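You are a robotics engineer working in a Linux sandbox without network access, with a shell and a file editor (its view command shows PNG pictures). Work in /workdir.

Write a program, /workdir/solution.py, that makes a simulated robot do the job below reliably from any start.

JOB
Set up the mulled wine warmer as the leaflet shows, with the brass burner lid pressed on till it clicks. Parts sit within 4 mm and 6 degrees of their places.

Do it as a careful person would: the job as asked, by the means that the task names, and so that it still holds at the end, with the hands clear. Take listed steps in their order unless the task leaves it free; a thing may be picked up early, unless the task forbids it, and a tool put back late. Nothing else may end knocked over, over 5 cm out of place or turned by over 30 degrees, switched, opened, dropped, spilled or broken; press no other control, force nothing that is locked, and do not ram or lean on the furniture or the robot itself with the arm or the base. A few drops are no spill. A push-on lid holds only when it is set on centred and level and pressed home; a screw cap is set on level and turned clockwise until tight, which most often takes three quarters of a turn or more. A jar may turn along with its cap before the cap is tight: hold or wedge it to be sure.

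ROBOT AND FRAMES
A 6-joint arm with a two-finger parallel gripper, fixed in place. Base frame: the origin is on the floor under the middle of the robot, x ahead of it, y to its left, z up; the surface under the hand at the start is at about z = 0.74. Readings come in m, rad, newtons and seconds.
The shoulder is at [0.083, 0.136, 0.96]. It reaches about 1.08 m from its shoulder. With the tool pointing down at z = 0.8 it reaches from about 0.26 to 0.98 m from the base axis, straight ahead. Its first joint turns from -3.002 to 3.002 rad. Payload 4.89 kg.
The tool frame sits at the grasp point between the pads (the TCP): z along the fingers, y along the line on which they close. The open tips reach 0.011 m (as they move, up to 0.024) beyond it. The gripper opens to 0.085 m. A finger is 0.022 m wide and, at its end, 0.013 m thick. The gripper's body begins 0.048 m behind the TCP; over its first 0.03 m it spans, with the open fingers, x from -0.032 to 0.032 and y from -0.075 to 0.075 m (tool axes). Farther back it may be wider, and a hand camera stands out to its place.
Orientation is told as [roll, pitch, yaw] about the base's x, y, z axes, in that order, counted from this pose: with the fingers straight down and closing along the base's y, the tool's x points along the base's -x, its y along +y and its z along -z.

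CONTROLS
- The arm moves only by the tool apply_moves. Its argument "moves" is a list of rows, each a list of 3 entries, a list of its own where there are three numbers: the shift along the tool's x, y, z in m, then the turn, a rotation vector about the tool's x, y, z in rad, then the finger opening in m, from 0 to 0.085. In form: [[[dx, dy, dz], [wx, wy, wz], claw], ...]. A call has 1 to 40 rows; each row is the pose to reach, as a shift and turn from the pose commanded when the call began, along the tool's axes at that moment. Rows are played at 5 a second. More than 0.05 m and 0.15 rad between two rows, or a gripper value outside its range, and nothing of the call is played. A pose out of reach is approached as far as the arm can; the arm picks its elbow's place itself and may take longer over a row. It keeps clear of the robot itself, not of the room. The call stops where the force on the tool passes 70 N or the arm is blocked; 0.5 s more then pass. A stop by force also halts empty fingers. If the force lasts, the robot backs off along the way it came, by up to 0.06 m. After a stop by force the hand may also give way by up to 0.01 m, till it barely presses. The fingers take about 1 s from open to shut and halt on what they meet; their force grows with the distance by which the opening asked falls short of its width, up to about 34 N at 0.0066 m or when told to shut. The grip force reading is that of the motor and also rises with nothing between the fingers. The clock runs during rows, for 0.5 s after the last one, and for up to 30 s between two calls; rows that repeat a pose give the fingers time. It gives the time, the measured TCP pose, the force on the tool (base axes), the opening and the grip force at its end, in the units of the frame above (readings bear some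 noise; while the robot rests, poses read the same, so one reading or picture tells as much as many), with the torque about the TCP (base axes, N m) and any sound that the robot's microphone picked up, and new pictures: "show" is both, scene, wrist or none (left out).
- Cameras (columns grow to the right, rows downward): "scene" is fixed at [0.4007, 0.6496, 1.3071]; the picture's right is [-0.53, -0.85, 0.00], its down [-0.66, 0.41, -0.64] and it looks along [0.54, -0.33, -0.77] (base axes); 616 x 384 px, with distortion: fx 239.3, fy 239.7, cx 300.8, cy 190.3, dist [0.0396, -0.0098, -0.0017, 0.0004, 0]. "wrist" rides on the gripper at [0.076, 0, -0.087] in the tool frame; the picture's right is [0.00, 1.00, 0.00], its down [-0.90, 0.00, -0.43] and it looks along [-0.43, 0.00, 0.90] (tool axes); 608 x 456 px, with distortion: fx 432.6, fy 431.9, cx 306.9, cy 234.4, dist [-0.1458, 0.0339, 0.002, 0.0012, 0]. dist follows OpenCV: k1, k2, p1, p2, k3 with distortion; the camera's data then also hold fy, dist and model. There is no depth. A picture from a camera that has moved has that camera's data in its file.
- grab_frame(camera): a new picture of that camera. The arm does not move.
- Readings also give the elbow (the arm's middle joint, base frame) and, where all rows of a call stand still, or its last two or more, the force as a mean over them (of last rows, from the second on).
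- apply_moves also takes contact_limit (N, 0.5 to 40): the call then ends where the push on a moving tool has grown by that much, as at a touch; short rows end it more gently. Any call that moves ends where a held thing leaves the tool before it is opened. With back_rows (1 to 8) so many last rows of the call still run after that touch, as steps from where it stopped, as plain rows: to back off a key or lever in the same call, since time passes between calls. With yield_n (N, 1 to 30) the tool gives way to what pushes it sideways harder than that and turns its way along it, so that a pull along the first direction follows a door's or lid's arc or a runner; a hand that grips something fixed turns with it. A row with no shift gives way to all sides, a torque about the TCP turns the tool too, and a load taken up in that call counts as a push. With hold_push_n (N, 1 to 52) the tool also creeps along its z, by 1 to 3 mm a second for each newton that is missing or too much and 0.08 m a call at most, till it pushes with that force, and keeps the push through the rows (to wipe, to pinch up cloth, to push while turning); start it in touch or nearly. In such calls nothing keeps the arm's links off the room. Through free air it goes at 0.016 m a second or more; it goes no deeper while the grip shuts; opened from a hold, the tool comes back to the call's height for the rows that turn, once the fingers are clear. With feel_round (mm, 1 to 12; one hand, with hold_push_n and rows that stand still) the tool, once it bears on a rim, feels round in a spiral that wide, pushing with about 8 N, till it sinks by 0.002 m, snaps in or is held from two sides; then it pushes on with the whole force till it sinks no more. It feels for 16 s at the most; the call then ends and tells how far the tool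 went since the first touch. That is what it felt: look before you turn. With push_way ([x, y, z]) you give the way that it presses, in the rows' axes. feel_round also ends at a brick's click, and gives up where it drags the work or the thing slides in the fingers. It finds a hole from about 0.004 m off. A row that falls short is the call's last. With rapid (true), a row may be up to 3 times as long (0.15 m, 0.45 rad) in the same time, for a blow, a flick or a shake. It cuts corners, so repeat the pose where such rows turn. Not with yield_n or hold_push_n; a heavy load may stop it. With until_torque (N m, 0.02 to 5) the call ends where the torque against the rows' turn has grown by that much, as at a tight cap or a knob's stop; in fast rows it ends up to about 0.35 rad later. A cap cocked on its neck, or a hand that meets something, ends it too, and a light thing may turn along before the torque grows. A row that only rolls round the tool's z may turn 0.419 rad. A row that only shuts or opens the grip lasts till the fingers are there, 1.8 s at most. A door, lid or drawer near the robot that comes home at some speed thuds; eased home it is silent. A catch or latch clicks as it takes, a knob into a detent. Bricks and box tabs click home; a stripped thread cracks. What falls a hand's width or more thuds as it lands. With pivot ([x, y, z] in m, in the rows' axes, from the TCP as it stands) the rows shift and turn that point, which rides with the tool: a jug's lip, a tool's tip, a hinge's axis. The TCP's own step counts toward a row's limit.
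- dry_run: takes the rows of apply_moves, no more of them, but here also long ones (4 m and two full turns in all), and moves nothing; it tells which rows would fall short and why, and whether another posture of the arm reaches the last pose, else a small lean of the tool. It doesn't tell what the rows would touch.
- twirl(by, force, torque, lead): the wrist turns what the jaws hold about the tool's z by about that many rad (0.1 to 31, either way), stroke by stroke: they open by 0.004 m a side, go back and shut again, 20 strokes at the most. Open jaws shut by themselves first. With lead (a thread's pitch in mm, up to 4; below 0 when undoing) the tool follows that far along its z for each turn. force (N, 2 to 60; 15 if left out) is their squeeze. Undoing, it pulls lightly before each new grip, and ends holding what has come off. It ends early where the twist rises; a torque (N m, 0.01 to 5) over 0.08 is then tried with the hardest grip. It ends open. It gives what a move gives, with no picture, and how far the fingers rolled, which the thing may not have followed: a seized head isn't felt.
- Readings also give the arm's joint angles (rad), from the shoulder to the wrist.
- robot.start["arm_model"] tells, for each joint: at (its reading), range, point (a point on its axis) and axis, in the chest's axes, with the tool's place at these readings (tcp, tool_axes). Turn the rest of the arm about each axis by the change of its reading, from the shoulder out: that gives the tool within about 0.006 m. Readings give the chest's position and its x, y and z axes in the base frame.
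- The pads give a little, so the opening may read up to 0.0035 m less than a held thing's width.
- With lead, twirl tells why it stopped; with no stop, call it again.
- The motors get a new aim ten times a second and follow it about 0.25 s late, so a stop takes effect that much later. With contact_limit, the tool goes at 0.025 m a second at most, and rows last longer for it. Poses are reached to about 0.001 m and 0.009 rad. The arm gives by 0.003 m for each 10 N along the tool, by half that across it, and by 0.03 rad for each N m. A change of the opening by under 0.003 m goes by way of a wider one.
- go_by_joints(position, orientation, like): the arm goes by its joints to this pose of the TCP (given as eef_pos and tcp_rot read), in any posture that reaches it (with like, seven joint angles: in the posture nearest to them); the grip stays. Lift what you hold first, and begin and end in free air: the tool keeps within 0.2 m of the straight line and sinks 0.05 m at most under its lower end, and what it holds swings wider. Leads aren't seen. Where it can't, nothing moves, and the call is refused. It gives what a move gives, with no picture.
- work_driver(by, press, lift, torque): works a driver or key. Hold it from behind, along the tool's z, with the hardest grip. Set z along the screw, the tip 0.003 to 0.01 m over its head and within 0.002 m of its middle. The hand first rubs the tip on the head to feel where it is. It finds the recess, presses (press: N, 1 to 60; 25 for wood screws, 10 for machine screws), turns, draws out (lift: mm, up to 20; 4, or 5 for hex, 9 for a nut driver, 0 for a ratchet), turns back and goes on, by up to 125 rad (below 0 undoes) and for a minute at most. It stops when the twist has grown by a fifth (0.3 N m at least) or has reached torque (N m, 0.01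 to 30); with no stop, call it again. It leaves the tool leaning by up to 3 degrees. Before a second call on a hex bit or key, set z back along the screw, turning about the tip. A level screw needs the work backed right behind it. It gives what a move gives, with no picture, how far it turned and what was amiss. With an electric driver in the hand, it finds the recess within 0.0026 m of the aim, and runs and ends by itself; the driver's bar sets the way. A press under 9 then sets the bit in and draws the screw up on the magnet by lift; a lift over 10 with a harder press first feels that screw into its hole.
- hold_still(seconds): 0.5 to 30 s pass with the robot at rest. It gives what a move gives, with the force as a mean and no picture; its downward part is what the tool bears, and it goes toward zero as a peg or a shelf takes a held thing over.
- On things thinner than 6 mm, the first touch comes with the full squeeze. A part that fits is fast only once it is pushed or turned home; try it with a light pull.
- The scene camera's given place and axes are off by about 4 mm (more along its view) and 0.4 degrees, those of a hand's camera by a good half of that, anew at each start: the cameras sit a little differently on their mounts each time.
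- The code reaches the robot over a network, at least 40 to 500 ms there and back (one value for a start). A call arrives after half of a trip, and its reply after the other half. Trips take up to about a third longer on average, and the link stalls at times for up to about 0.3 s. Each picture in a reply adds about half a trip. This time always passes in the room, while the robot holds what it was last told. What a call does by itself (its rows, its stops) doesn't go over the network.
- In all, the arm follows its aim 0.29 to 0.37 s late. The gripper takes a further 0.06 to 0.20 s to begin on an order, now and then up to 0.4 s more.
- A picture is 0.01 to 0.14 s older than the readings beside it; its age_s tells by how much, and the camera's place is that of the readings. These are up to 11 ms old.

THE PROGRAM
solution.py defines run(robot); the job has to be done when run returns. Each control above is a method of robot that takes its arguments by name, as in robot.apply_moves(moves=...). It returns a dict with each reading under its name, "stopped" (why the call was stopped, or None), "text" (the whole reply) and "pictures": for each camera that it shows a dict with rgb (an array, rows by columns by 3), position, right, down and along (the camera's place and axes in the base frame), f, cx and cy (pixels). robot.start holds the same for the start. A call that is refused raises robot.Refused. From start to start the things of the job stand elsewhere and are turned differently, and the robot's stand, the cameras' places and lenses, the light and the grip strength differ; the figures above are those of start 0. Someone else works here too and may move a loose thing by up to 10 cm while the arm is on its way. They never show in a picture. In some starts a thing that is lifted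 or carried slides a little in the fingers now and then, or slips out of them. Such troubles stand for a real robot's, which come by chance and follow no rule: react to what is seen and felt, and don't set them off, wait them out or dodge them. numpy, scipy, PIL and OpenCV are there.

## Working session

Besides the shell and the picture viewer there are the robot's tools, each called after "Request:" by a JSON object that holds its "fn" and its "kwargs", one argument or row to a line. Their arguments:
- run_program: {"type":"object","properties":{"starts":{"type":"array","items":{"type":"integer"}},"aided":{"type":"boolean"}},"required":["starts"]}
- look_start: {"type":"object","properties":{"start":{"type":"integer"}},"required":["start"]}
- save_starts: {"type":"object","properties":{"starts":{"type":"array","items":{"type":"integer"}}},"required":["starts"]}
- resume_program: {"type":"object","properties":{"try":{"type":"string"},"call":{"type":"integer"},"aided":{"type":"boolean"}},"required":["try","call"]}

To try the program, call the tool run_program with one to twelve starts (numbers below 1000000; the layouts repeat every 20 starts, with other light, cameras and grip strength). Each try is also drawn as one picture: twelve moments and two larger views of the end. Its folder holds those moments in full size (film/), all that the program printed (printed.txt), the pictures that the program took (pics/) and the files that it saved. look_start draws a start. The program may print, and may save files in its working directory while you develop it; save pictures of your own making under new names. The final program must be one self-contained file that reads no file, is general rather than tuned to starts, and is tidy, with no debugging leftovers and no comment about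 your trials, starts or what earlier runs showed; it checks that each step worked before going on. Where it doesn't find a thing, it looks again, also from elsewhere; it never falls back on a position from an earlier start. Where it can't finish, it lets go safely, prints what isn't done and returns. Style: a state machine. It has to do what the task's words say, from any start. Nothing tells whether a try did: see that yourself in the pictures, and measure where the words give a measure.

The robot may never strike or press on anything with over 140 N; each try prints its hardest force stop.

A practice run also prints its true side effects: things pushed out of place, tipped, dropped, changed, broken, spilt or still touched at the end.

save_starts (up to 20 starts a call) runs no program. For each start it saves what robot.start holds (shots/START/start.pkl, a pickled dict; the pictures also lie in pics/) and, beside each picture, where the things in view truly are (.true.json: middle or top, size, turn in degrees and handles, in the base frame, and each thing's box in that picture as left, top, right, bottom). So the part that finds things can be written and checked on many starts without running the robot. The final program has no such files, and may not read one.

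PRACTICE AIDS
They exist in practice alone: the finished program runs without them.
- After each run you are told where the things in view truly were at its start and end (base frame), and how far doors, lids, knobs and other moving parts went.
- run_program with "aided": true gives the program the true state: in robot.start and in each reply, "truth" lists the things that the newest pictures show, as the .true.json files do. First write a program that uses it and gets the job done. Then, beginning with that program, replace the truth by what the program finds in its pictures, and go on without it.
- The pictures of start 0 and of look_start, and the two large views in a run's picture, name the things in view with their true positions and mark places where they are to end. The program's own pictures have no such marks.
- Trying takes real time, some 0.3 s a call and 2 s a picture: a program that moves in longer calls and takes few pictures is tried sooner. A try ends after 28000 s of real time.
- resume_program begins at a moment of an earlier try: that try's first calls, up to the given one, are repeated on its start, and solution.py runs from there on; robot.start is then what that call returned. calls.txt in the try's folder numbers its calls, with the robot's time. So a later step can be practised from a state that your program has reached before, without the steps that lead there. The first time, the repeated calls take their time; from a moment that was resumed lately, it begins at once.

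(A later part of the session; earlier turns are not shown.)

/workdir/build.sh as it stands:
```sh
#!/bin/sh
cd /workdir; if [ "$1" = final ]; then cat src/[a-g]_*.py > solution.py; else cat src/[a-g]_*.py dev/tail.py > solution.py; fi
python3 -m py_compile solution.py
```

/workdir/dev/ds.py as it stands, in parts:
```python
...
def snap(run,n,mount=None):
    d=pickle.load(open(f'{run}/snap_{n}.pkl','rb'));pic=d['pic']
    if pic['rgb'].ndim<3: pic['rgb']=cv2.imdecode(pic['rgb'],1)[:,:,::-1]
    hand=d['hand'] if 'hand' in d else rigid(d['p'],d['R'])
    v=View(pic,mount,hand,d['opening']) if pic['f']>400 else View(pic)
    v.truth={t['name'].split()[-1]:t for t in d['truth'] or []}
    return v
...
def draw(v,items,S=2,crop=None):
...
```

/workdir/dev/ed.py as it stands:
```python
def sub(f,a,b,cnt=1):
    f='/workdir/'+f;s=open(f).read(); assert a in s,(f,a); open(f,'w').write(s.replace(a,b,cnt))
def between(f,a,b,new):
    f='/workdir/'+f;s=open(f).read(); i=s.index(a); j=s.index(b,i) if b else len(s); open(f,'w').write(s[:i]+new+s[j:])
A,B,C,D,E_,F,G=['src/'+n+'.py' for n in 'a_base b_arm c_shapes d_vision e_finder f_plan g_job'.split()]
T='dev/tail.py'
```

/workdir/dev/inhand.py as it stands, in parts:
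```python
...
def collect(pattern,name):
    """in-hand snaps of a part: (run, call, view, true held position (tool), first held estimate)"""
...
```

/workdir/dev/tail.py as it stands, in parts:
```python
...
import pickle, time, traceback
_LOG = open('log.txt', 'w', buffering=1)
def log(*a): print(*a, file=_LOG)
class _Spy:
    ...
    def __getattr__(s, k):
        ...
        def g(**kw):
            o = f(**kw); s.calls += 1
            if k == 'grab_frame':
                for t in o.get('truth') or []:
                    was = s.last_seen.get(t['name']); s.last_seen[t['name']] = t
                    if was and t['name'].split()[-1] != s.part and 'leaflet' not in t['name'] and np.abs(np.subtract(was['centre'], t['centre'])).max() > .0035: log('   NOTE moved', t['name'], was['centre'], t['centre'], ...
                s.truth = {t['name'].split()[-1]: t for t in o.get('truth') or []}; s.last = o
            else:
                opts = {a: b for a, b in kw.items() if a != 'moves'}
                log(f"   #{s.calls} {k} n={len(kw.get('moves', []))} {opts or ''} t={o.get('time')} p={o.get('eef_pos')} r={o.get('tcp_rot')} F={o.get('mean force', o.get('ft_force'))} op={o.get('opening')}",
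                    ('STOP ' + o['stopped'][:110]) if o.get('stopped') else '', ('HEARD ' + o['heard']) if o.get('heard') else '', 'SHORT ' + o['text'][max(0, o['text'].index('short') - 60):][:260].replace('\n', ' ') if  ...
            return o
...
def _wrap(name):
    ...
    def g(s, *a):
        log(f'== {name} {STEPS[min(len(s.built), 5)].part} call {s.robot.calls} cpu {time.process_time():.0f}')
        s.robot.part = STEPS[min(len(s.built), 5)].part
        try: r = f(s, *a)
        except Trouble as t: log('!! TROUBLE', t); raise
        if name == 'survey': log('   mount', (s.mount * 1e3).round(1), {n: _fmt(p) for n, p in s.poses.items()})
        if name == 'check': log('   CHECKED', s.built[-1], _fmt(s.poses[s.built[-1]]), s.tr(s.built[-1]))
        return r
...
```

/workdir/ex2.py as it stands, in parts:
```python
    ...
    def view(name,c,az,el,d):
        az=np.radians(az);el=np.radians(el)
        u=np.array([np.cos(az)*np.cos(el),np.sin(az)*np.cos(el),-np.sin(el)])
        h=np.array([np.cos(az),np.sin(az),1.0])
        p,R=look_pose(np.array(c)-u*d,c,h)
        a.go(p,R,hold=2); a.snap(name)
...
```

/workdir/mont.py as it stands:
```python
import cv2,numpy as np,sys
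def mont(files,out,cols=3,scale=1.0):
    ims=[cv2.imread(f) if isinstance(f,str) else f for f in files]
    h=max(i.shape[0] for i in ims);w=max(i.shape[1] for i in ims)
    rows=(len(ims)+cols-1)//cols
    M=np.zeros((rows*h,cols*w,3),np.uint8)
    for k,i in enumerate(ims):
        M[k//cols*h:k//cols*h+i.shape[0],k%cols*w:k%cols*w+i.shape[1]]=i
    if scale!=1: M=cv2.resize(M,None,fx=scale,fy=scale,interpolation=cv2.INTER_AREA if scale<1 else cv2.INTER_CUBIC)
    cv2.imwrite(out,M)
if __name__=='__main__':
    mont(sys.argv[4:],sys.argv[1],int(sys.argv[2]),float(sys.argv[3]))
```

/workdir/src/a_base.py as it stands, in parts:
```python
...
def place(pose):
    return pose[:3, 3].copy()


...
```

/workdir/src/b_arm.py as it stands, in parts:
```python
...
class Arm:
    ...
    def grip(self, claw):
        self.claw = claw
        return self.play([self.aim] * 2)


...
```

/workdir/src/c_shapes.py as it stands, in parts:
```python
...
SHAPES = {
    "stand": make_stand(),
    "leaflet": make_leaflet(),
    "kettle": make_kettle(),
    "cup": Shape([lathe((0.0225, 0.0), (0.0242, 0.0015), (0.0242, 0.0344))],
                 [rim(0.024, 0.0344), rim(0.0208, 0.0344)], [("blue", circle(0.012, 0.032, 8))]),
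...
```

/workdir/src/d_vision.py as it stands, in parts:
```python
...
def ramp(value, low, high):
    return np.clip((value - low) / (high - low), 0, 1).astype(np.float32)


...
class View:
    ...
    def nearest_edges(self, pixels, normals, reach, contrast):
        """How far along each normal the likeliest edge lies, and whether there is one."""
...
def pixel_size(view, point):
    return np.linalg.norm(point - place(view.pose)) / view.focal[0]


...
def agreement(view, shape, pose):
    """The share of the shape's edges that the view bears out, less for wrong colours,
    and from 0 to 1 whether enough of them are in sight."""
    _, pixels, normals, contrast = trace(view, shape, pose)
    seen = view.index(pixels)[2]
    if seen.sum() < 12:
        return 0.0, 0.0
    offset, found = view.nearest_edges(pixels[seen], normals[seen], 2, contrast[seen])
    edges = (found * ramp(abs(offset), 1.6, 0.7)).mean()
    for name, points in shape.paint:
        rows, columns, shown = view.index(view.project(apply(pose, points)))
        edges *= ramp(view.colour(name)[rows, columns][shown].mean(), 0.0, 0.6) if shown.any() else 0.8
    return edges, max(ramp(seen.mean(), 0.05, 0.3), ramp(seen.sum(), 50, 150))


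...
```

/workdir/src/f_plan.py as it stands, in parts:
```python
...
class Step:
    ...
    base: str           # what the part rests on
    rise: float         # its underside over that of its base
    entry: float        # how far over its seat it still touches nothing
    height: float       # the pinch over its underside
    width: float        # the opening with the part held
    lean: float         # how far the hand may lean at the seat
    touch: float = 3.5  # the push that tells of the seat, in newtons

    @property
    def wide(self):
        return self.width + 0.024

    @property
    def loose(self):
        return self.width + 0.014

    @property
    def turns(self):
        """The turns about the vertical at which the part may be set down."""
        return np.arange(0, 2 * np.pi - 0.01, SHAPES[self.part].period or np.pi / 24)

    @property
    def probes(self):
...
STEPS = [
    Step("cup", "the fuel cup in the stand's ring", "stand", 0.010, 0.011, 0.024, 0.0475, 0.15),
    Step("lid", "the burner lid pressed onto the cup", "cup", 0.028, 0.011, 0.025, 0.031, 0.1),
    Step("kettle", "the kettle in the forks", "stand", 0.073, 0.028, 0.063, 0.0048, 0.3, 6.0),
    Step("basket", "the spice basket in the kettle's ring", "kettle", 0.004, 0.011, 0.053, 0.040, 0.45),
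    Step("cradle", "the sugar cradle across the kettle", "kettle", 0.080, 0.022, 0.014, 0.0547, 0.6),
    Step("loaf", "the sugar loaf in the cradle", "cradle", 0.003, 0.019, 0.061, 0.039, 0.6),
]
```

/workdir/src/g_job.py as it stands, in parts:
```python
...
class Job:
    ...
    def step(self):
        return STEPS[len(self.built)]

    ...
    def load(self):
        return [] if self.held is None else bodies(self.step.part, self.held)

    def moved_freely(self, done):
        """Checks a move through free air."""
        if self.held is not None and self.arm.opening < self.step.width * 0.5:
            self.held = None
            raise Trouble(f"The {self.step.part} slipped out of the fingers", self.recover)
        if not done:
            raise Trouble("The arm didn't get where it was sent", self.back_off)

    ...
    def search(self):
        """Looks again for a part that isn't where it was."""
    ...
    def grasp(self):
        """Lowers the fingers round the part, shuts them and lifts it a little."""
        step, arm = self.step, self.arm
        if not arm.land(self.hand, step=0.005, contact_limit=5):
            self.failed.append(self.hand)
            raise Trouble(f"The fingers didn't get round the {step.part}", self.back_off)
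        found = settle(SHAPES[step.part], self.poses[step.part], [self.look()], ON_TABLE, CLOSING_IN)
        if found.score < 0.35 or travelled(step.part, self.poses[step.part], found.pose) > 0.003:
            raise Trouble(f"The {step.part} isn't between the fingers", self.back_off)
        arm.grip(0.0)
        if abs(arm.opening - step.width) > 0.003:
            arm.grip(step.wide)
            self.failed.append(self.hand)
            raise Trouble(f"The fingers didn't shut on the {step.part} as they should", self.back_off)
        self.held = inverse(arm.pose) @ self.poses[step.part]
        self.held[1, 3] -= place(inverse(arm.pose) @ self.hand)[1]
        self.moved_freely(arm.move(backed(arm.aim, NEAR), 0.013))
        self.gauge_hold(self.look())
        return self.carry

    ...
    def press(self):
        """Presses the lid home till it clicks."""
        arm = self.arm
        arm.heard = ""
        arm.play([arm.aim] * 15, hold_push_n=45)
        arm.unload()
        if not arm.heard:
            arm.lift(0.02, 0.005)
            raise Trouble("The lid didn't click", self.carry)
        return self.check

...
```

View /workdir/runs/018_start15/film.png

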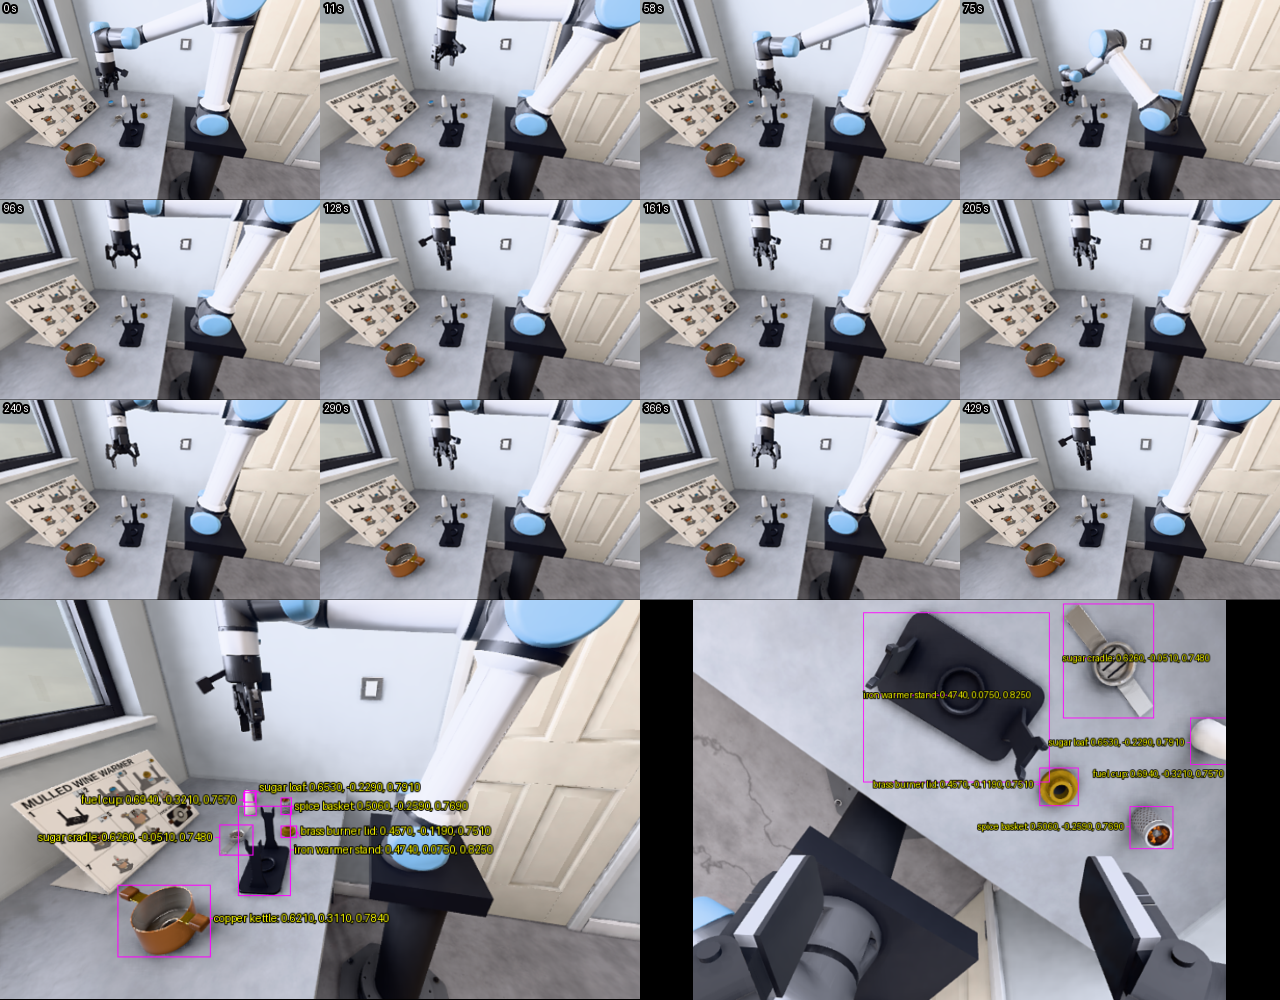

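```bash
cd /workdir && sed -n 60,90p runs/018_start15/log.txt | cut -c1-220; echo; grep -n -B12 -A6 "slipped" runs/018_start16/log.txt | cut -c1-220 | head -60; echo; sed -n 60,135p runs/018_start19/log.txt | cut -c1-220; ls runs/018_start15 runs/018_start15/film | head -40
```

```text
   #21 look
      settle cup 1 0.90 [ 770.  -220.4  740. ] yaw -5.9 tilt 0.0
      settle cup 2 0.87 [ 770.  -220.5  740. ] yaw -3.4 tilt 0.0
   FOLLOW cup True [ 770.  -220.5  740. ] yaw -3.4 tilt 0.0  TRUE [0.77, -0.22] foot 0.74 yaw 55.0 tilt 0
== grasp cup call 21 cpu 33
   #22 apply_moves n=15 {'contact_limit': 5} t=70.1 p=[0.7702, -0.221, 0.7761] r=[0.002, -0.005, -0.585] F=[-0.1, -0.2, -0.6] op=0.072   
   #23 apply_moves n=2  t=71.3 p=[0.7699, -0.2198, 0.7752] r=[-0.005, 0.002, -0.583] F=[-0.4, 0.3, -0.3] op=0.072   
   #24 apply_moves n=2  t=72.5 p=[0.7703, -0.2209, 0.7752] r=[-0.004, 0.002, -0.585] F=[-1.3, 0.3, 0.3] op=0.072   
   #25 look
      settle cup 1 0.62 [ 770.4 -220.8  740. ] yaw 4.1 tilt 0.0
   #26 apply_moves n=2  t=75.4 p=[0.7709, -0.2208, 0.7754] r=[0.002, 0.002, -0.585] F=[-0.06, 0.26, 1.7] op=0.048   
   #27 apply_moves n=6  t=77.5 p=[0.7703, -0.2211, 0.8397] r=[0.004, 0.002, -0.585] F=[1.3, 0.1, -0.7] op=0.0367   
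   #28 look
      settle cup 1 0.00 [ 0.8 -0.1 35.7] yaw -30.1 tilt 179.7
      settle cup 1 0.00 [ 0.5 -0.1 32.5] yaw -30.1 tilt 179.8
      settle cup 1 0.00 [ 0.6 -0.1 40.2] yaw -30.1 tilt 179.8
      settle cup 1 0.00 [ 7.6 -0.1 32.4] yaw -29.6 tilt 168.5
      settle cup 1 0.00 [ 7.9 -0.  44.2] yaw -29.6 tilt 167.9
      settle cup 1 0.00 [-6.4 -0.1 32.5] yaw -29.6 tilt 168.9
      settle cup 1 0.00 [-6.7 -0.1 40.2] yaw -29.7 tilt 170.1
   HELD cup same [ 0.8 -0.1 35.4] world [ 769.6 -220.5  804.3] yaw -3.4 tilt 0.1  TRUE [0.694, -0.321] foot 0.74 yaw -121.0 tilt 180
== carry cup call 28 cpu 34
   #29 apply_moves n=21  t=79.9 p=[0.7702, -0.2211, 0.8393] r=[0.004, 0.002, -0.585] F=[-0.1, 0.4, -0.1] op=0.0 STOP stopped in row 1: the held thing left the tool; the commanded pose is now the measured one  
!! TROUBLE The cup slipped out of the fingers
== recover cup call 29 cpu 35
== search cup call 29 cpu 35
   #30 apply_moves n=2  t=82.3 p=[0.7703, -0.2211, 0.8394] r=[0.004, 0.002, -0.585] F=[-0.11, -0.17, 0.04] op=0.0848   
   #31 apply_moves n=10  t=85.1 p=[0.7705, -0.2219, 1.0994] r=[-0.002, 0.0, -0.484] F=[-0.3, 0.5, 0.3] op=0.0848   
   #32 look
   #33 apply_moves n=15  t=89.6 p=[0.4738, 0.075, 1.1596] r=[-0.003, -0.218, 0.503] F=[-0.1, -0.2, -0.3] op=0.0848   
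   #34 look

192-   #94 apply_moves n=5  t=199.4 p=[0.6983, 0.0735, 0.8682] r=[0.007, -0.005, 0.054] F=[0.0, 0.1, 0.5] op=0.064   
193-   #95 look
194-      settle basket 1 0.85 [697.7  73.9 740. ] yaw 4.5 tilt 0.0
195-      settle basket 2 0.90 [697.7  73.9 740. ] yaw 5.1 tilt 0.0
196-   FOLLOW basket True [697.7  73.9 740. ] yaw 5.1 tilt 0.0  TRUE [0.698, 0.074] foot 0.74 yaw 72.0 tilt 0
197-== grasp basket call 95 cpu 41
198-   #96 apply_moves n=15 {'contact_limit': 5} t=203.7 p=[0.6977, 0.0739, 0.8037] r=[0.004, -0.009, 0.089] F=[-0.2, -0.1, -0.1] op=0.064   
199-   #97 apply_moves n=2  t=205.0 p=[0.6978, 0.0741, 0.8038] r=[0.0, 0.004, 0.091] F=[0.8, 0.0, 0.5] op=0.064   
200-   #98 look
201-      settle basket 1 0.76 [697.8  73.9 740. ] yaw -2.5 tilt 0.0
202-   #99 apply_moves n=2  t=207.3 p=[0.6978, 0.074, 0.8039] r=[0.0, 0.004, 0.091] F=[0.0, -0.09, -0.05] op=0.0399   
203-   #100 apply_moves n=6  t=209.3 p=[0.6985, 0.0739, 0.869] r=[0.0, 0.003, 0.088] F=[0.5, -0.5, 0.3] op=0.0   
204:!! TROUBLE The basket slipped out of the fingers
205-== recover basket call 100 cpu 41
206-== search basket call 100 cpu 41
207-   #101 apply_moves n=2  t=211.8 p=[0.6985, 0.074, 0.869] r=[0.0, 0.003, 0.091] F=[0.06, -0.09, 0.15] op=0.085   
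208-   #102 apply_moves n=10  t=214.6 p=[0.6973, 0.0732, 1.1004] r=[0.007, -0.004, -0.094] F=[-0.3, -0.3, -0.5] op=0.085   
209-   #103 look
210-      settle basket 1 0.30 [1143.9  -90.   740. ] yaw -0.3 tilt 0.0

   #23 apply_moves n=2  t=77.4 p=[0.7038, 0.3196, 0.7757] r=[0.0, -0.004, 0.195] F=[0.5, 0.2, -0.4] op=0.0721   
   #24 apply_moves n=2  t=78.9 p=[0.7028, 0.3196, 0.7759] r=[0.0, -0.003, 0.204] F=[-0.2, 0.5, -0.6] op=0.0721   
   #25 look
      settle cup 1 0.31 [703.1 320.2 740. ] yaw 48.5 tilt 0.0
!! TROUBLE The cup isn't between the fingers
== back_off cup call 25 cpu 32
   #26 apply_moves n=6 {'contact_limit': 15} t=83.8 p=[0.7035, 0.3192, 0.8402] r=[0.0, -0.003, 0.204] F=[0.1, -0.4, 0.2] op=0.0721   
== approach cup call 26 cpu 32
   #27 apply_moves n=6  t=86.4 p=[0.7021, 0.3192, 0.9648] r=[0.0, -0.002, 0.204] F=[-0.6, 0.3, -0.1] op=0.0853   
   #28 look
      settle cup 1 0.94 [703.4 320.4 740. ] yaw -2.9 tilt 0.0
      settle cup 1 0.94 [703.4 320.4 740. ] yaw -1.8 tilt 0.0
   FOLLOW cup True [703.4 320.4 740. ] yaw -1.8 tilt 0.0  TRUE [0.703, 0.32] foot 0.74 yaw -131.0 tilt 0
   #29 apply_moves n=5  t=89.5 p=[0.7024, 0.3191, 0.8398] r=[0.0, 0.004, 0.228] F=[0.2, 0.0, -0.1] op=0.0712   
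   #30 look
      settle cup 1 0.93 [703.5 320.  740. ] yaw -1.2 tilt 0.0
      settle cup 2 0.92 [703.5 320.1 740. ] yaw 3.5 tilt 0.0
   FOLLOW cup True [703.5 320.1 740. ] yaw 3.5 tilt 0.0  TRUE [0.703, 0.32] foot 0.74 yaw -131.0 tilt 0
== grasp cup call 30 cpu 33
   #31 apply_moves n=15 {'contact_limit': 5} t=94.6 p=[0.7036, 0.3195, 0.7755] r=[-0.002, 0.002, 0.318] F=[0.2, 1.1, -0.9] op=0.0712   
   #32 apply_moves n=2  t=96.1 p=[0.7037, 0.3208, 0.7746] r=[-0.002, 0.001, 0.327] F=[-0.2, 0.2, -0.7] op=0.0712   
   #33 apply_moves n=2  t=97.6 p=[0.7036, 0.3193, 0.7756] r=[-0.002, 0.001, 0.327] F=[-0.7, 0.4, -0.8] op=0.0712   
   #34 apply_moves n=2  t=99.2 p=[0.7037, 0.3205, 0.7744] r=[0.007, 0.0, 0.318] F=[-0.5, -0.7, 0.8] op=0.0712   
   #35 apply_moves n=2  t=100.7 p=[0.7029, 0.3203, 0.7749] r=[-0.002, 0.002, 0.326] F=[-0.2, -0.8, 0.4] op=0.0712   
   #36 look
      settle cup 1 0.16 [702.9 320.3 740. ] yaw -3.7 tilt 0.0
!! TROUBLE The cup isn't between the fingers
== back_off cup call 36 cpu 33
   #37 apply_moves n=6 {'contact_limit': 15} t=105.6 p=[0.7024, 0.3194, 0.8397] r=[-0.002, 0.002, 0.326] F=[-0.3, -0.4, -0.1] op=0.0712   
== approach cup call 37 cpu 33
   #38 apply_moves n=6  t=108.2 p=[0.7026, 0.3202, 0.9643] r=[-0.002, -0.003, 0.327] F=[0.4, 0.8, -1.2] op=0.085   
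   #39 look
      settle cup 1 0.91 [703.4 320.2 740. ] yaw 3.8 tilt 0.0
      settle cup 1 0.92 [703.4 320.2 740. ] yaw 6.2 tilt 0.0
   FOLLOW cup True [703.4 320.2 740. ] yaw 6.2 tilt 0.0  TRUE [0.703, 0.32] foot 0.74 yaw -131.0 tilt 0
   #40 apply_moves n=5  t=111.2 p=[0.7042, 0.321, 0.8406] r=[-0.002, 0.005, 0.366] F=[0.0, -0.6, 0.7] op=0.0712   
   #41 look
      settle cup 1 0.91 [703.5 320.  740. ] yaw 6.0 tilt 0.0
      settle cup 2 0.91 [703.5 320.1 740. ] yaw 9.1 tilt 0.0
   FOLLOW cup True [703.5 320.1 740. ] yaw 9.1 tilt 0.0  TRUE [0.703, 0.32] foot 0.74 yaw -131.0 tilt 0
== grasp cup call 41 cpu 34
   #42 apply_moves n=14 {'contact_limit': 5} t=116.1 p=[0.7032, 0.3197, 0.775] r=[-0.004, 0.0, 0.421] F=[0.5, 0.0, -0.5] op=0.0712   
   #43 look
      settle cup 1 0.40 [703.3 320.2 740. ] yaw 23.6 tilt 0.0
   #44 apply_moves n=2  t=119.8 p=[0.7031, 0.3197, 0.7752] r=[-0.004, 0.0, 0.421] F=[0.06, -0.01, 0.06] op=0.048   
   #45 apply_moves n=6  t=122.1 p=[0.7035, 0.3198, 0.8388] r=[-0.004, 0.0, 0.421] F=[-0.1, -0.3, -0.4] op=0.048   
   #46 look
      settle cup 1 0.40 [-0.5 -0.2 35.1] yaw 15.0 tilt 179.0
      settle cup 1 0.40 [-0.5 -0.2 35.1] yaw 15.0 tilt 179.0
      settle cup 1 0.29 [-1.   0.1 49.3] yaw 15.0 tilt 175.8
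      settle cup 1 0.24 [ 4.9  0.  35.7] yaw 15.1 tilt 173.6
      settle cup 1 0.26 [ 5.9  0.  42.6] yaw 14.9 tilt 167.2
      settle cup 1 0.40 [-0.8 -0.2 35.2] yaw 15.0 tilt 178.8
      settle cup 1 0.35 [-4.6  0.3 42.7] yaw 15.0 tilt 174.3
   HELD cup same [-0.5  0.1 35.2] world [704.  320.  803.6] yaw 9.1 tilt 0.0  TRUE [0.703, 0.32] foot 0.804 yaw -131.0 tilt 0
== carry cup call 46 cpu 35
   #47 apply_moves n=17  t=126.5 p=[0.703, 0.3183, 1.0097] r=[-0.002, 0.001, 0.421] F=[0.0, -0.3, -0.5] op=0.0001 STOP stopped in row 7: the held thing left the tool; the commanded pose is now the measured one  
!! TROUBLE The cup slipped out of the fingers
== recover cup call 47 cpu 36
== search cup call 47 cpu 36
   #48 apply_moves n=2  t=129.2 p=[0.703, 0.3186, 1.011] r=[-0.002, -0.002, 0.421] F=[0.06, -0.09, -0.13] op=0.0854   
   #49 apply_moves n=6  t=131.5 p=[0.7022, 0.3182, 1.1024] r=[-0.002, -0.002, 0.269] F=[0.3, -0.7, 0.8] op=0.0854   
   #50 look
   #51 apply_moves n=10  t=135.9 p=[0.4959, 0.2461, 1.1602] r=[0.0, -0.224, 0.806] F=[-0.1, -0.1, -0.7] op=0.0854   
   #52 look
   #53 apply_moves n=8  t=139.7 p=[0.499, 0.2463, 1.1604] r=[-0.003, -0.224, -0.065] F=[1.0, -0.2, 0.0] op=0.0854   
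   #54 look
      settle cup 1 0.33 [1208.2  -35.3  740. ] yaw 0.5 tilt 0.0
   #55 apply_moves n=8  t=143.6 p=[0.4983, 0.2464, 1.1606] r=[0.005, -0.223, -0.942] F=[0.2, -0.1, -0.3] op=0.0854   
   #56 look
   #57 apply_moves n=8  t=147.6 p=[0.4984, 0.2461, 1.1601] r=[0.009, -0.22, -1.815] F=[-0.3, -0.1, 0.4] op=0.0854   
   #58 look
   #59 apply_moves n=28  t=155.6 p=[0.4991, 0.2461, 1.1603] r=[-0.005, -0.218, 1.677] F=[0.3, 0.1, -0.4] op=0.0854   
   #60 look
   #61 apply_moves n=8  t=159.6 p=[0.4983, 0.2454, 1.16] r=[-0.007, -0.218, 2.554] F=[-0.4, -0.8, 0.0] op=0.0854   
   #62 look
runs/018_start15:
calls.txt
film
film.png
log.txt
pics
printed.txt
snap_003.pkl
snap_005.pkl
snap_007.pkl
snap_009.pkl
snap_011.pkl
snap_013.pkl
snap_015.pkl
snap_017.pkl
snap_019.pkl
snap_021.pkl
snap_025.pkl
snap_028.pkl
snap_032.pkl
snap_034.pkl
snap_036.pkl
snap_038.pkl
snap_040.pkl
snap_042.pkl
snap_044.pkl
snap_046.pkl
snap_048.pkl
snap_050.pkl
snap_052.pkl
snap_055.pkl
snap_057.pkl
snap_059.pkl
snap_061.pkl
snap_063.pkl
snap_065.pkl
snap_067.pkl
snap_069.pkl
snap_071.pkl
snap_073.pkl
```

```bash
cd /workdir && cat > dev/drops.py <<'E'
import sys,re,glob,pickle,numpy as np
for run in sorted(glob.glob('/workdir/runs/'+sys.argv[1]+'_*')):
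    try: L=open(run+'/log.txt').read().split('\n')
    except: continue
    snaps=sorted(glob.glob(run+'/snap_*.pkl'))
    for i,l in enumerate(L):
        m=re.match(r'!! TROUBLE The (\w+) slipped',l)
        if not m: continue
        c=[x for x in L[:i] if 'apply_moves' in x][-1]
        n=int(re.search(r'#(\d+)',c)[1]);p=eval(re.search(r'p=(\[.*?\])',c)[1]);r=eval(re.search(r' r=(\[.*?\])',c)[1])
        t=None
        for f in snaps:
            if int(re.search(r'snap_(\d+)',f)[1])>n:
                t=[t for t in pickle.load(open(f,'rb'))['truth'] or [] if t['name'].endswith(m[1])]
                if t: t=t[0];break
        if t:
            d=np.array(t['centre'][:2])-p[:2];y=r[2];loc=[d[0]*np.cos(y)+d[1]*np.sin(y),-d[0]*np.sin(y)+d[1]*np.cos(y)]
            print(run.split('/')[-1],m[1],'call',n,'hand z',p[2],'landed at (hand axes, mm)',np.round(np.array(loc)*1e3),'tilt',t['tilt'],'foot',t['foot_top_z'],t['size'],t['yaw'])
        else: print(run,m[1],n,'not seen')
E
python3 dev/drops.py '01*'; python3 - <<'E'
exec(open('/workdir/dev/ds.py').read())
ims=[]
for run,n in (('018_start15','028'),('018_start15','032'),('018_start16','103'),('018_start19','050')):
    v=snap('/workdir/runs/'+run,n); ims.append(v.rgb[:,:,::-1])
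cv2.imwrite('/workdir/pics/a.png',np.vstack([np.hstack(ims[:2]),np.hstack(ims[2:])]))
E
```

```text
011_start14 lid call 63 hand z 0.8417 landed at (hand axes, mm) [ -1. -28.] tilt 0 foot [0.74, 0.762] [0.055, 0.055, 0.022] -85.0
012_start14 lid call 94 hand z 0.878 landed at (hand axes, mm) [69. 28.] tilt 0 foot [0.74, 0.762] [0.055, 0.055, 0.022] 14.0
017_start2 kettle call 91 hand z 1.015 landed at (hand axes, mm) [-63.  63.] tilt 0 foot [0.74, 0.829] [0.24, 0.12, 0.089] 134.0
017_start2 kettle call 105 hand z 1.0397 landed at (hand axes, mm) [ 0. 28.] tilt 0 foot [0.74, 0.829] [0.24, 0.12, 0.089] 133.0
017_start2 cradle call 164 hand z 1.0875 landed at (hand axes, mm) [ 55. -94.] tilt 0 foot [0.74, 0.757] [0.171, 0.055, 0.017] 127.0
018_start14 cup call 29 hand z 1.0228 landed at (hand axes, mm) [ 45. -35.] tilt 0 foot [0.74, 0.774] [0.048, 0.048, 0.034] -106.0
018_start14 cradle call 169 hand z 0.8297 landed at (hand axes, mm) [-0.  2.] tilt 0 foot [0.74, 0.757] [0.171, 0.055, 0.017] -31.0
018_start14 loaf call 205 hand z 1.0267 landed at (hand axes, mm) [1. 2.] tilt 0 foot [0.74, 0.842] [0.046, 0.046, 0.102] 37.0
018_start15 cup call 29 hand z 0.8393 landed at (hand axes, mm) [  -8. -125.] tilt 180 foot [0.74, 0.774] [0.048, 0.048, 0.034] -121.0
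018_start16 basket call 100 hand z 0.869 landed at (hand axes, mm) [  7. -29.] tilt 90 foot [0.733, 0.787] [0.04, 0.04, 0.058] 15.0
018_start19 cup call 47 hand z 1.0097 landed at (hand axes, mm) [ 60. 126.] tilt 180 foot [0.74, 0.774] [0.048, 0.048, 0.034] 173.0
```

View /workdir/pics/a.png

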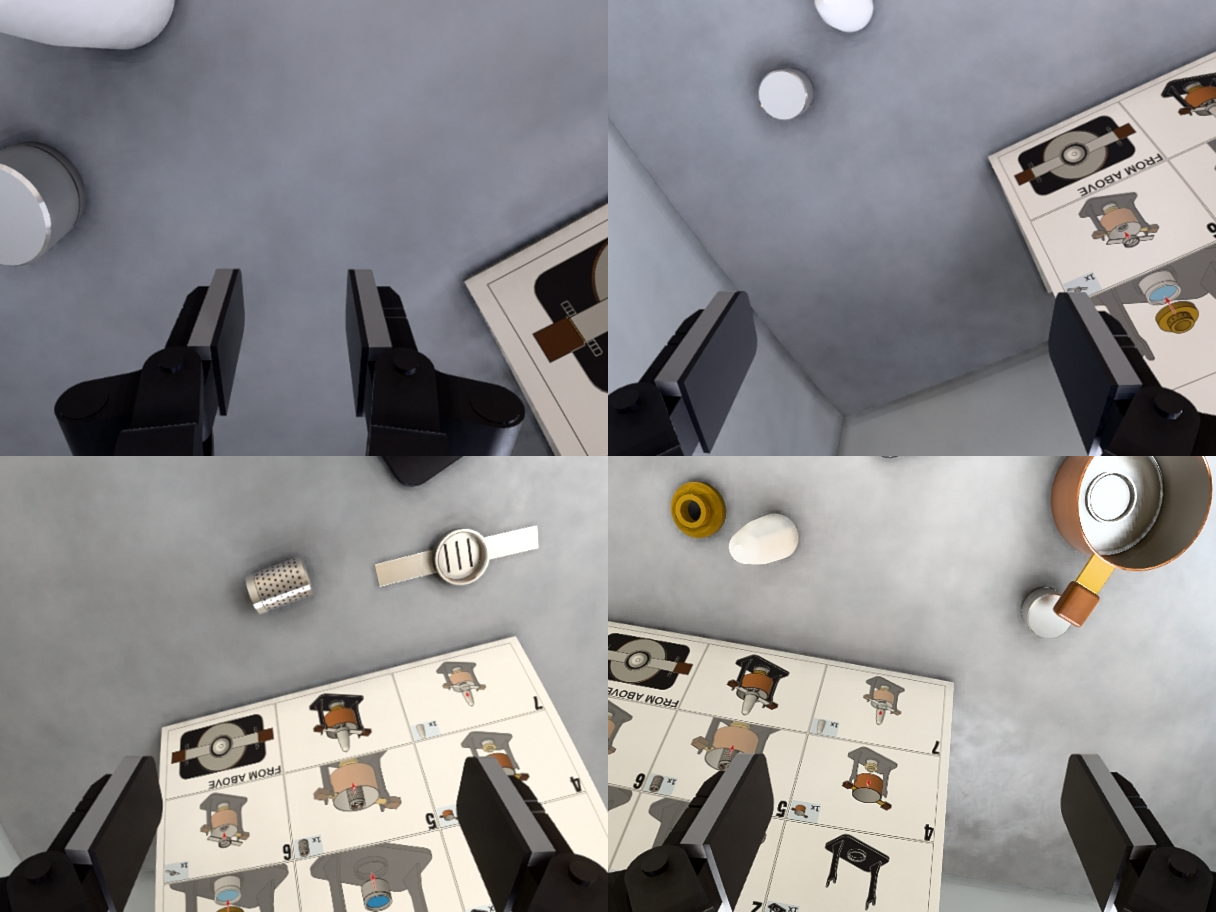

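```bash
cd /workdir && grep -n -B3 "between the fingers" runs/018_start5/log.txt | cut -c1-160; python3 - <<'E'
exec(open('/workdir/dev/ds.py').read())
ims=[]
for run,n in (('018_start19','025'),('018_start19','036'),('018_start19','043'),('018_start5','024'),('018_start5','025'),('018_start5','026'),('018_start11','028')):
    try: d=pickle.load(open(f'/workdir/runs/{run}/snap_{n}.pkl','rb'))
    except Exception: continue
    v=snap('/workdir/runs/'+run,n,d['mount']); p=d['poses']['cup'] if d['held'] is None else v.hand@d['held']
    print(run,n,agreement(v,SHAPES['cup'],p),v.noise)
    ims.append(draw(v,[(SHAPES['cup'],p)],2)[340:912,330:900])
mont(ims,'/workdir/pics/a.png',3)
E
```

```text
72-   #20 apply_moves n=15 {'contact_limit': 5} t=62.6 p=[0.1098, -0.3876, 0.7751] r=[-0.003, 0.003, -1.878] F=[-0.2, -0.5, 0.2] op=0.0723   
73-   #21 look
74-      settle cup 1 0.00 [ 110.  -388.4  740. ] yaw -5.7 tilt 0.0
75:!! TROUBLE The cup isn't between the fingers
018_start19 025 (np.float32(0.2552065), np.float32(1.0)) 0.9006752
018_start19 036 (np.float32(0.046441916), np.float32(1.0)) 0.9715744
018_start19 043 (np.float32(0.41501856), np.float32(1.0)) 0.84799904
018_start5 024 (np.float32(0.0), np.float32(1.0)) 0.9143942
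018_start5 026 (np.float32(0.95321757), np.float32(1.0)) 1.016376
```

View /workdir/pics/a.png

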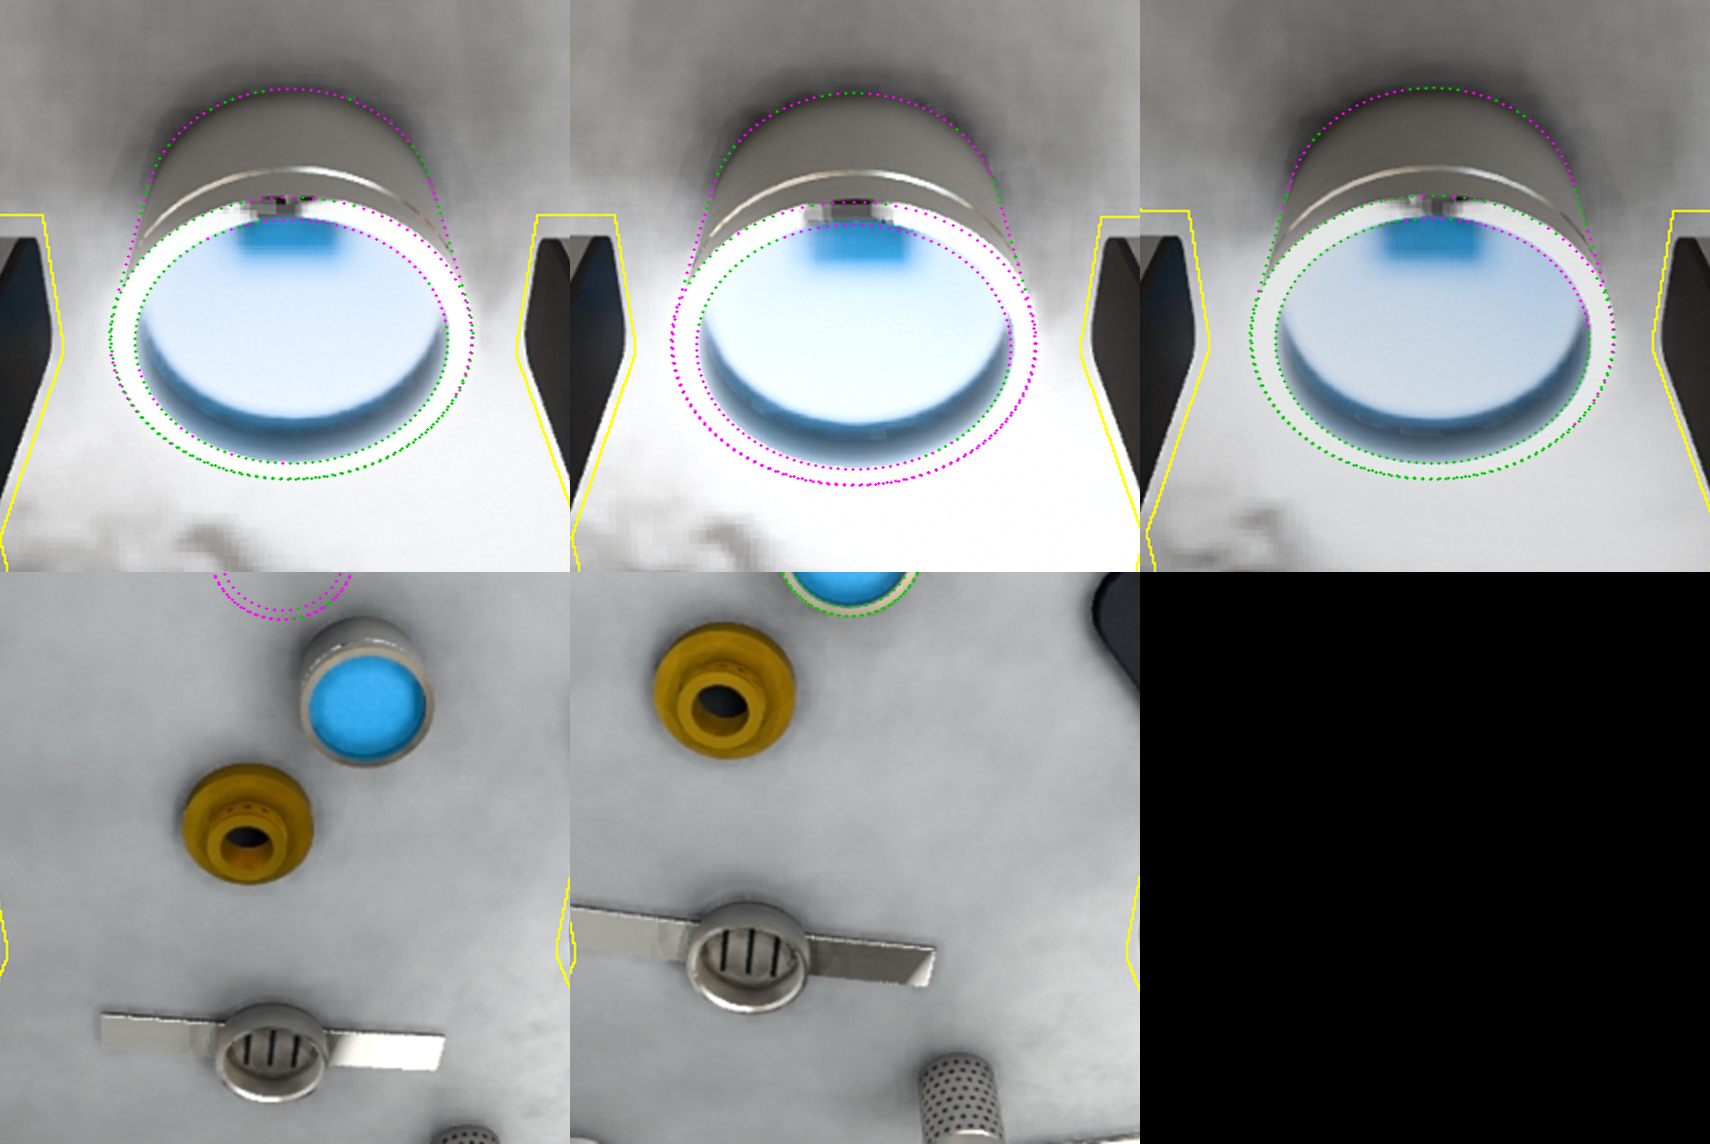

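```bash
cd /workdir && python3 - <<'E'
import re,glob,collections
W=collections.defaultdict(list)
for f in glob.glob('runs/01[78]_*/log.txt'):
    L=open(f).read().split('\n')
    for i,l in enumerate(L):
        if 'HELD' in l and 'n=6' in ' '.join(L[i-9:i]):
            for k in range(i,i-10,-1):
                if 'apply_moves' in L[k]: W[l.split()[1]].append(float(re.search(r'op=([\d.]+)',L[k])[1]));break
for k,v in W.items(): v=sorted(v);print(k,len(v),v[:3],v[len(v)//2],v[-3:])
E
grep -h "grip" runs/018_start19/calls.txt | head -5; sed -n 1,6p runs/018_start19/calls.txt
```

```text
cup 36 [0.0367, 0.047, 0.047] 0.0478 [0.048, 0.048, 0.0484]
lid 45 [0.0307, 0.0307, 0.0307] 0.0316 [0.0321, 0.0321, 0.0322]
kettle 19 [0.0047, 0.0051, 0.0051] 0.0052 [0.0053, 0.0054, 0.0054]
basket 30 [0.0392, 0.0392, 0.0393] 0.0397 [0.0404, 0.0404, 0.0404]
cradle 28 [0.0541, 0.0541, 0.0543] 0.0547 [0.055, 0.0552, 0.0552]
loaf 35 [0.0385, 0.0385, 0.039] 0.0393 [0.0395, 0.0395, 0.0398]
1 0.3 s grab_frame
2 6.3 s apply_moves
3 6.8 s grab_frame
4 9.8 s apply_moves
5 10.3 s grab_frame
6 13.4 s apply_moves
```

```bash
cd /workdir && cp -r src src_v2 && python3 - <<'E'
exec(open('/workdir/dev/ed.py').read())
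sub(F,'''    @property
    def wide(self):''','''    @property
    def firm(self):
        """The opening to ask for: light parts are held gently."""
        return 0.0 if self.part == "kettle" else self.width - 0.0016

    @property
    def wide(self):''')
sub(F,'0.024, 0.0475,','0.024, 0.0478,');sub(F,'0.025, 0.031,','0.025, 0.0316,');sub(F,'0.053, 0.040,','0.053, 0.0397,');sub(F,'0.061, 0.039,','0.061, 0.0393,')
sub(G,"self.arm.opening < self.step.width * 0.5:","self.arm.opening < self.arm.claw + 0.0005:")
sub(G,"""        arm.grip(0.0)
        if abs(arm.opening - step.width) > 0.003:""","""        arm.grip(step.firm)
        if not arm.claw + 0.0005 < arm.opening < step.width + 0.003:""")
sub(G,"""        arm.heard = ""
""","""        arm.heard = ""
        arm.grip(0.0)
""")
sub(D,"""    offset, found = view.nearest_edges(pixels[seen], normals[seen], 2, contrast[seen])
    edges = (found * ramp(abs(offset), 1.6, 0.7)).mean()
    for name, points in shape.paint:
""","""    slack = max(1.0, 0.0004 / pixel_size(view, place(pose)))
    offset, found = view.nearest_edges(pixels[seen], normals[seen], round(2 * slack), contrast[seen])
    edges = (found * ramp(abs(offset), 1.6 * slack, 0.7 * slack)).mean()
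    for name, points in shape.paint if slack == 1 else []:      # close up, glare may hide a colour
""")
sub(T,"op={o.get('opening')}\"","op={o.get('opening')} g={o.get('grip_force')}\"")
sub(T,"""        try: r = f(s, *a)
""","""        if name == 'search' and STOP_AT_TIP and any(t['tilt'] > 30 for t in s.robot.last_seen.values() if 'leaflet' not in t['name']): return None
        try: r = f(s, *a)
""")
sub(T,"_LOG = open","STOP_AT_TIP = True\n_LOG = open")
E
./build.sh; python3 - <<'E'
exec(open('/workdir/dev/inhand.py').read().split("if __name__")[0])
for name in ('cup','lid','basket','cradle','loaf'):
    V=collect('01[78]*',name); s=np.array([agreement(v,SHAPES[name],v.hand@v.held0)[0] for v in V if np.abs(v.off).max()<.002])
    print(name,len(s),np.percentile(s,[0,5,25,50,75]).round(2),'px mm',pixel_size(V[0],place(V[0].hand@V[0].held0)))
    print([ (v.tag,(v.off*1e3).round(1).tolist(),v.true_tilt) for v in V if .002<np.abs(v.off).max()<.03][:6])
E
```

```text
cup 61 [0.21 0.37 0.54 0.71 0.8 ] px mm 0.00033680800408879687
[('17_2/035', [-0.0, 0.3, 6.6], 0), ('17_2/038', [-0.1, -0.4, 6.5], 5)]
lid 56 [0.39 0.52 0.67 0.78 0.86] px mm 0.0003382236629896976
[]
basket 51 [0.25 0.29 0.43 0.54 0.6 ] px mm 0.00039442242517777863
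[]
cradle 52 [0.28 0.4  0.58 0.7  0.82] px mm 0.00031886327843421716
[('17_3/134', [-0.1, 0.2, 2.1], 0)]
loaf 52 [0.18 0.28 0.49 0.66 0.76] px mm 0.0004115021188958351
[]
```

Request:
{"fn": "run_program", "kwargs": {
  "starts": [15,16,19,14,2],
  "aided": true
}}

```text
start 15: the program ran to its end; ended at 416 s after 225 calls; force stops 0; side effects: none; picture: runs/019_start15/film.png
truly, at the start (base frame, m): iron warmer stand middle [0.474, 0.075, 0.825], turned 97.0 degrees; fuel cup middle [0.77, -0.22, 0.757], turned 55.0 degrees; copper kettle middle [0.621, 0.311, 0.784], turned -12.0 degrees; spice basket middle [0.506, -0.259, 0.769], turned 95.0 degrees; sugar cradle middle [0.626, -0.051, 0.748], turned 83.0 degrees; sugar loaf middle [0.653, -0.229, 0.791], turned -6.0 degrees; brass burner lid middle [0.457, -0.119, 0.751], turned -125.0 degrees; leaflet middle [0.946, 0.035, 0.873], turned -91.0 degrees
truly, at the end (base frame, m): iron warmer stand middle [0.474, 0.075, 0.825], turned 97.0 degrees; fuel cup middle [0.474, 0.074, 0.767], turned 22.0 degrees; copper kettle middle [0.475, 0.076, 0.857], turned 97.0 degrees; spice basket middle [0.476, 0.075, 0.846], turned 112.0 degrees; sugar cradle middle [0.474, 0.074, 0.902], turned 97.0 degrees; sugar loaf middle [0.474, 0.074, 0.947], turned 22.0 degrees; brass burner lid middle [0.474, 0.074, 0.789], turned -142.0 degrees
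The cup slipped out of the fingers.
The cup slipped out of the fingers.
The kettle slipped out of the fingers.
The mulled wine warmer is set up.

start 16: the program ran to its end; ended at 362 s after 186 calls; force stops 0; side effects: none; picture: runs/019_start16/film.png
truly, at the start (base frame, m): iron warmer stand middle [0.531, 0.23, 0.825], turned -59.0 degrees; fuel cup middle [0.469, 0.064, 0.757], turned -118.0 degrees; copper kettle middle [0.691, 0.563, 0.784], turned 101.0 degrees; spice basket middle [0.698, 0.074, 0.769], turned 72.0 degrees; sugar cradle middle [0.696, 0.227, 0.748], turned -80.0 degrees; sugar loaf middle [0.445, -0.048, 0.791], turned 106.0 degrees; brass burner lid middle [0.615, -0.101, 0.751], turned 36.0 degrees
truly, at the end (base frame, m): iron warmer stand middle [0.531, 0.23, 0.825], turned -59.0 degrees; fuel cup middle [0.531, 0.23, 0.767], turned -137.0 degrees; copper kettle middle [0.531, 0.229, 0.857], turned 121.0 degrees; spice basket middle [0.531, 0.228, 0.846], turned 64.0 degrees; sugar cradle middle [0.532, 0.229, 0.902], turned -59.0 degrees; sugar loaf middle [0.533, 0.23, 0.947], turned 147.0 degrees
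The cup isn't between the fingers.
The cup has moved.
The mulled wine warmer is set up.

start 19: the program ran to its end; ended at 513 s after 225 calls; force stops 0; side effects: none; picture: runs/019_start19/film.png
truly, at the start (base frame, m): iron warmer stand middle [0.498, 0.246, 0.825], turned -145.0 degrees; fuel cup middle [0.703, 0.32, 0.757], turned -131.0 degrees; copper kettle middle [0.579, 0.481, 0.784], turned -13.0 degrees; spice basket middle [0.621, 0.03, 0.769], turned 156.0 degrees; sugar cradle middle [0.647, -0.107, 0.748], turned 85.0 degrees; sugar loaf middle [0.707, 0.171, 0.791], turned 141.0 degrees; brass burner lid middle [0.698, 0.088, 0.751], turned -74.0 degrees
truly, at the end (base frame, m): iron warmer stand middle [0.499, 0.246, 0.825], turned -145.0 degrees; fuel cup middle [0.498, 0.246, 0.767], turned -162.0 degrees; copper kettle middle [0.498, 0.246, 0.857], turned 35.0 degrees; spice basket middle [0.498, 0.246, 0.846], turned 176.0 degrees; sugar cradle middle [0.499, 0.247, 0.902], turned -145.0 degrees; sugar loaf middle [0.725, -0.016, 0.76], turned 15.0 degrees
The cup isn't between the fingers.
The cup has moved.
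The loaf slipped out of the fingers.
The loaf wasn't found.

start 14: the program ran to its end; ended at 468 s after 245 calls; force stops 0; side effects: none; picture: runs/019_start14/film.png
truly, at the start (base frame, m): iron warmer stand middle [0.47, -0.342, 0.825], turned 133.0 degrees; fuel cup middle [0.278, -0.586, 0.757], turned -168.0 degrees; copper kettle middle [0.69, -0.204, 0.784], turned 145.0 degrees; spice basket middle [0.432, -0.704, 0.769], turned 139.0 degrees; sugar cradle middle [0.449, -0.566, 0.748], turned -31.0 degrees; sugar loaf middle [0.336, -0.731, 0.791], turned 37.0 degrees; brass burner lid middle [0.556, -0.805, 0.751], turned 24.0 degrees
truly, at the end (base frame, m): iron warmer stand middle [0.47, -0.342, 0.825], turned 133.0 degrees; copper kettle middle [0.47, -0.342, 0.857], turned 133.0 degrees; spice basket middle [0.47, -0.342, 0.846], turned 115.0 degrees; sugar cradle middle [0.47, -0.342, 0.902], turned -47.0 degrees; sugar loaf middle [0.356, -0.808, 0.76], turned 12.0 degrees
The lid needs a better hold.
The kettle slipped out of the fingers.
The kettle slipped out of the fingers.
The stand isn't where it was.
The arm didn't get where it was sent.
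The loaf isn't seen in its place.

start 2: the program ran to its end; ended at 379 s after 189 calls; force stops 0; side effects: none; picture: runs/019_start2/film.png
truly, at the start (base frame, m): iron warmer stand middle [0.46, -0.315, 0.825], turned -70.0 degrees; fuel cup middle [0.532, -0.521, 0.757], turned -125.0 degrees; copper kettle middle [0.714, -0.186, 0.784], turned 172.0 degrees; spice basket middle [0.298, -0.653, 0.769], turned -130.0 degrees; sugar cradle middle [0.43, -0.813, 0.748], turned 128.0 degrees; sugar loaf middle [0.451, -0.547, 0.791], turned -126.0 degrees; brass burner lid middle [0.349, -0.423, 0.751], turned 143.0 degrees
truly, at the end (base frame, m): iron warmer stand middle [0.46, -0.315, 0.825], turned -70.0 degrees; copper kettle middle [0.46, -0.315, 0.857], turned 110.0 degrees; spice basket middle [0.461, -0.314, 0.846], turned -107.0 degrees; sugar cradle middle [0.46, -0.314, 0.902], turned 110.0 degrees; sugar loaf middle [0.441, -0.453, 0.76], turned -56.0 degrees
The cup slipped out of the fingers.
The loaf slipped out of the fingers.
The loaf wasn't found.
```

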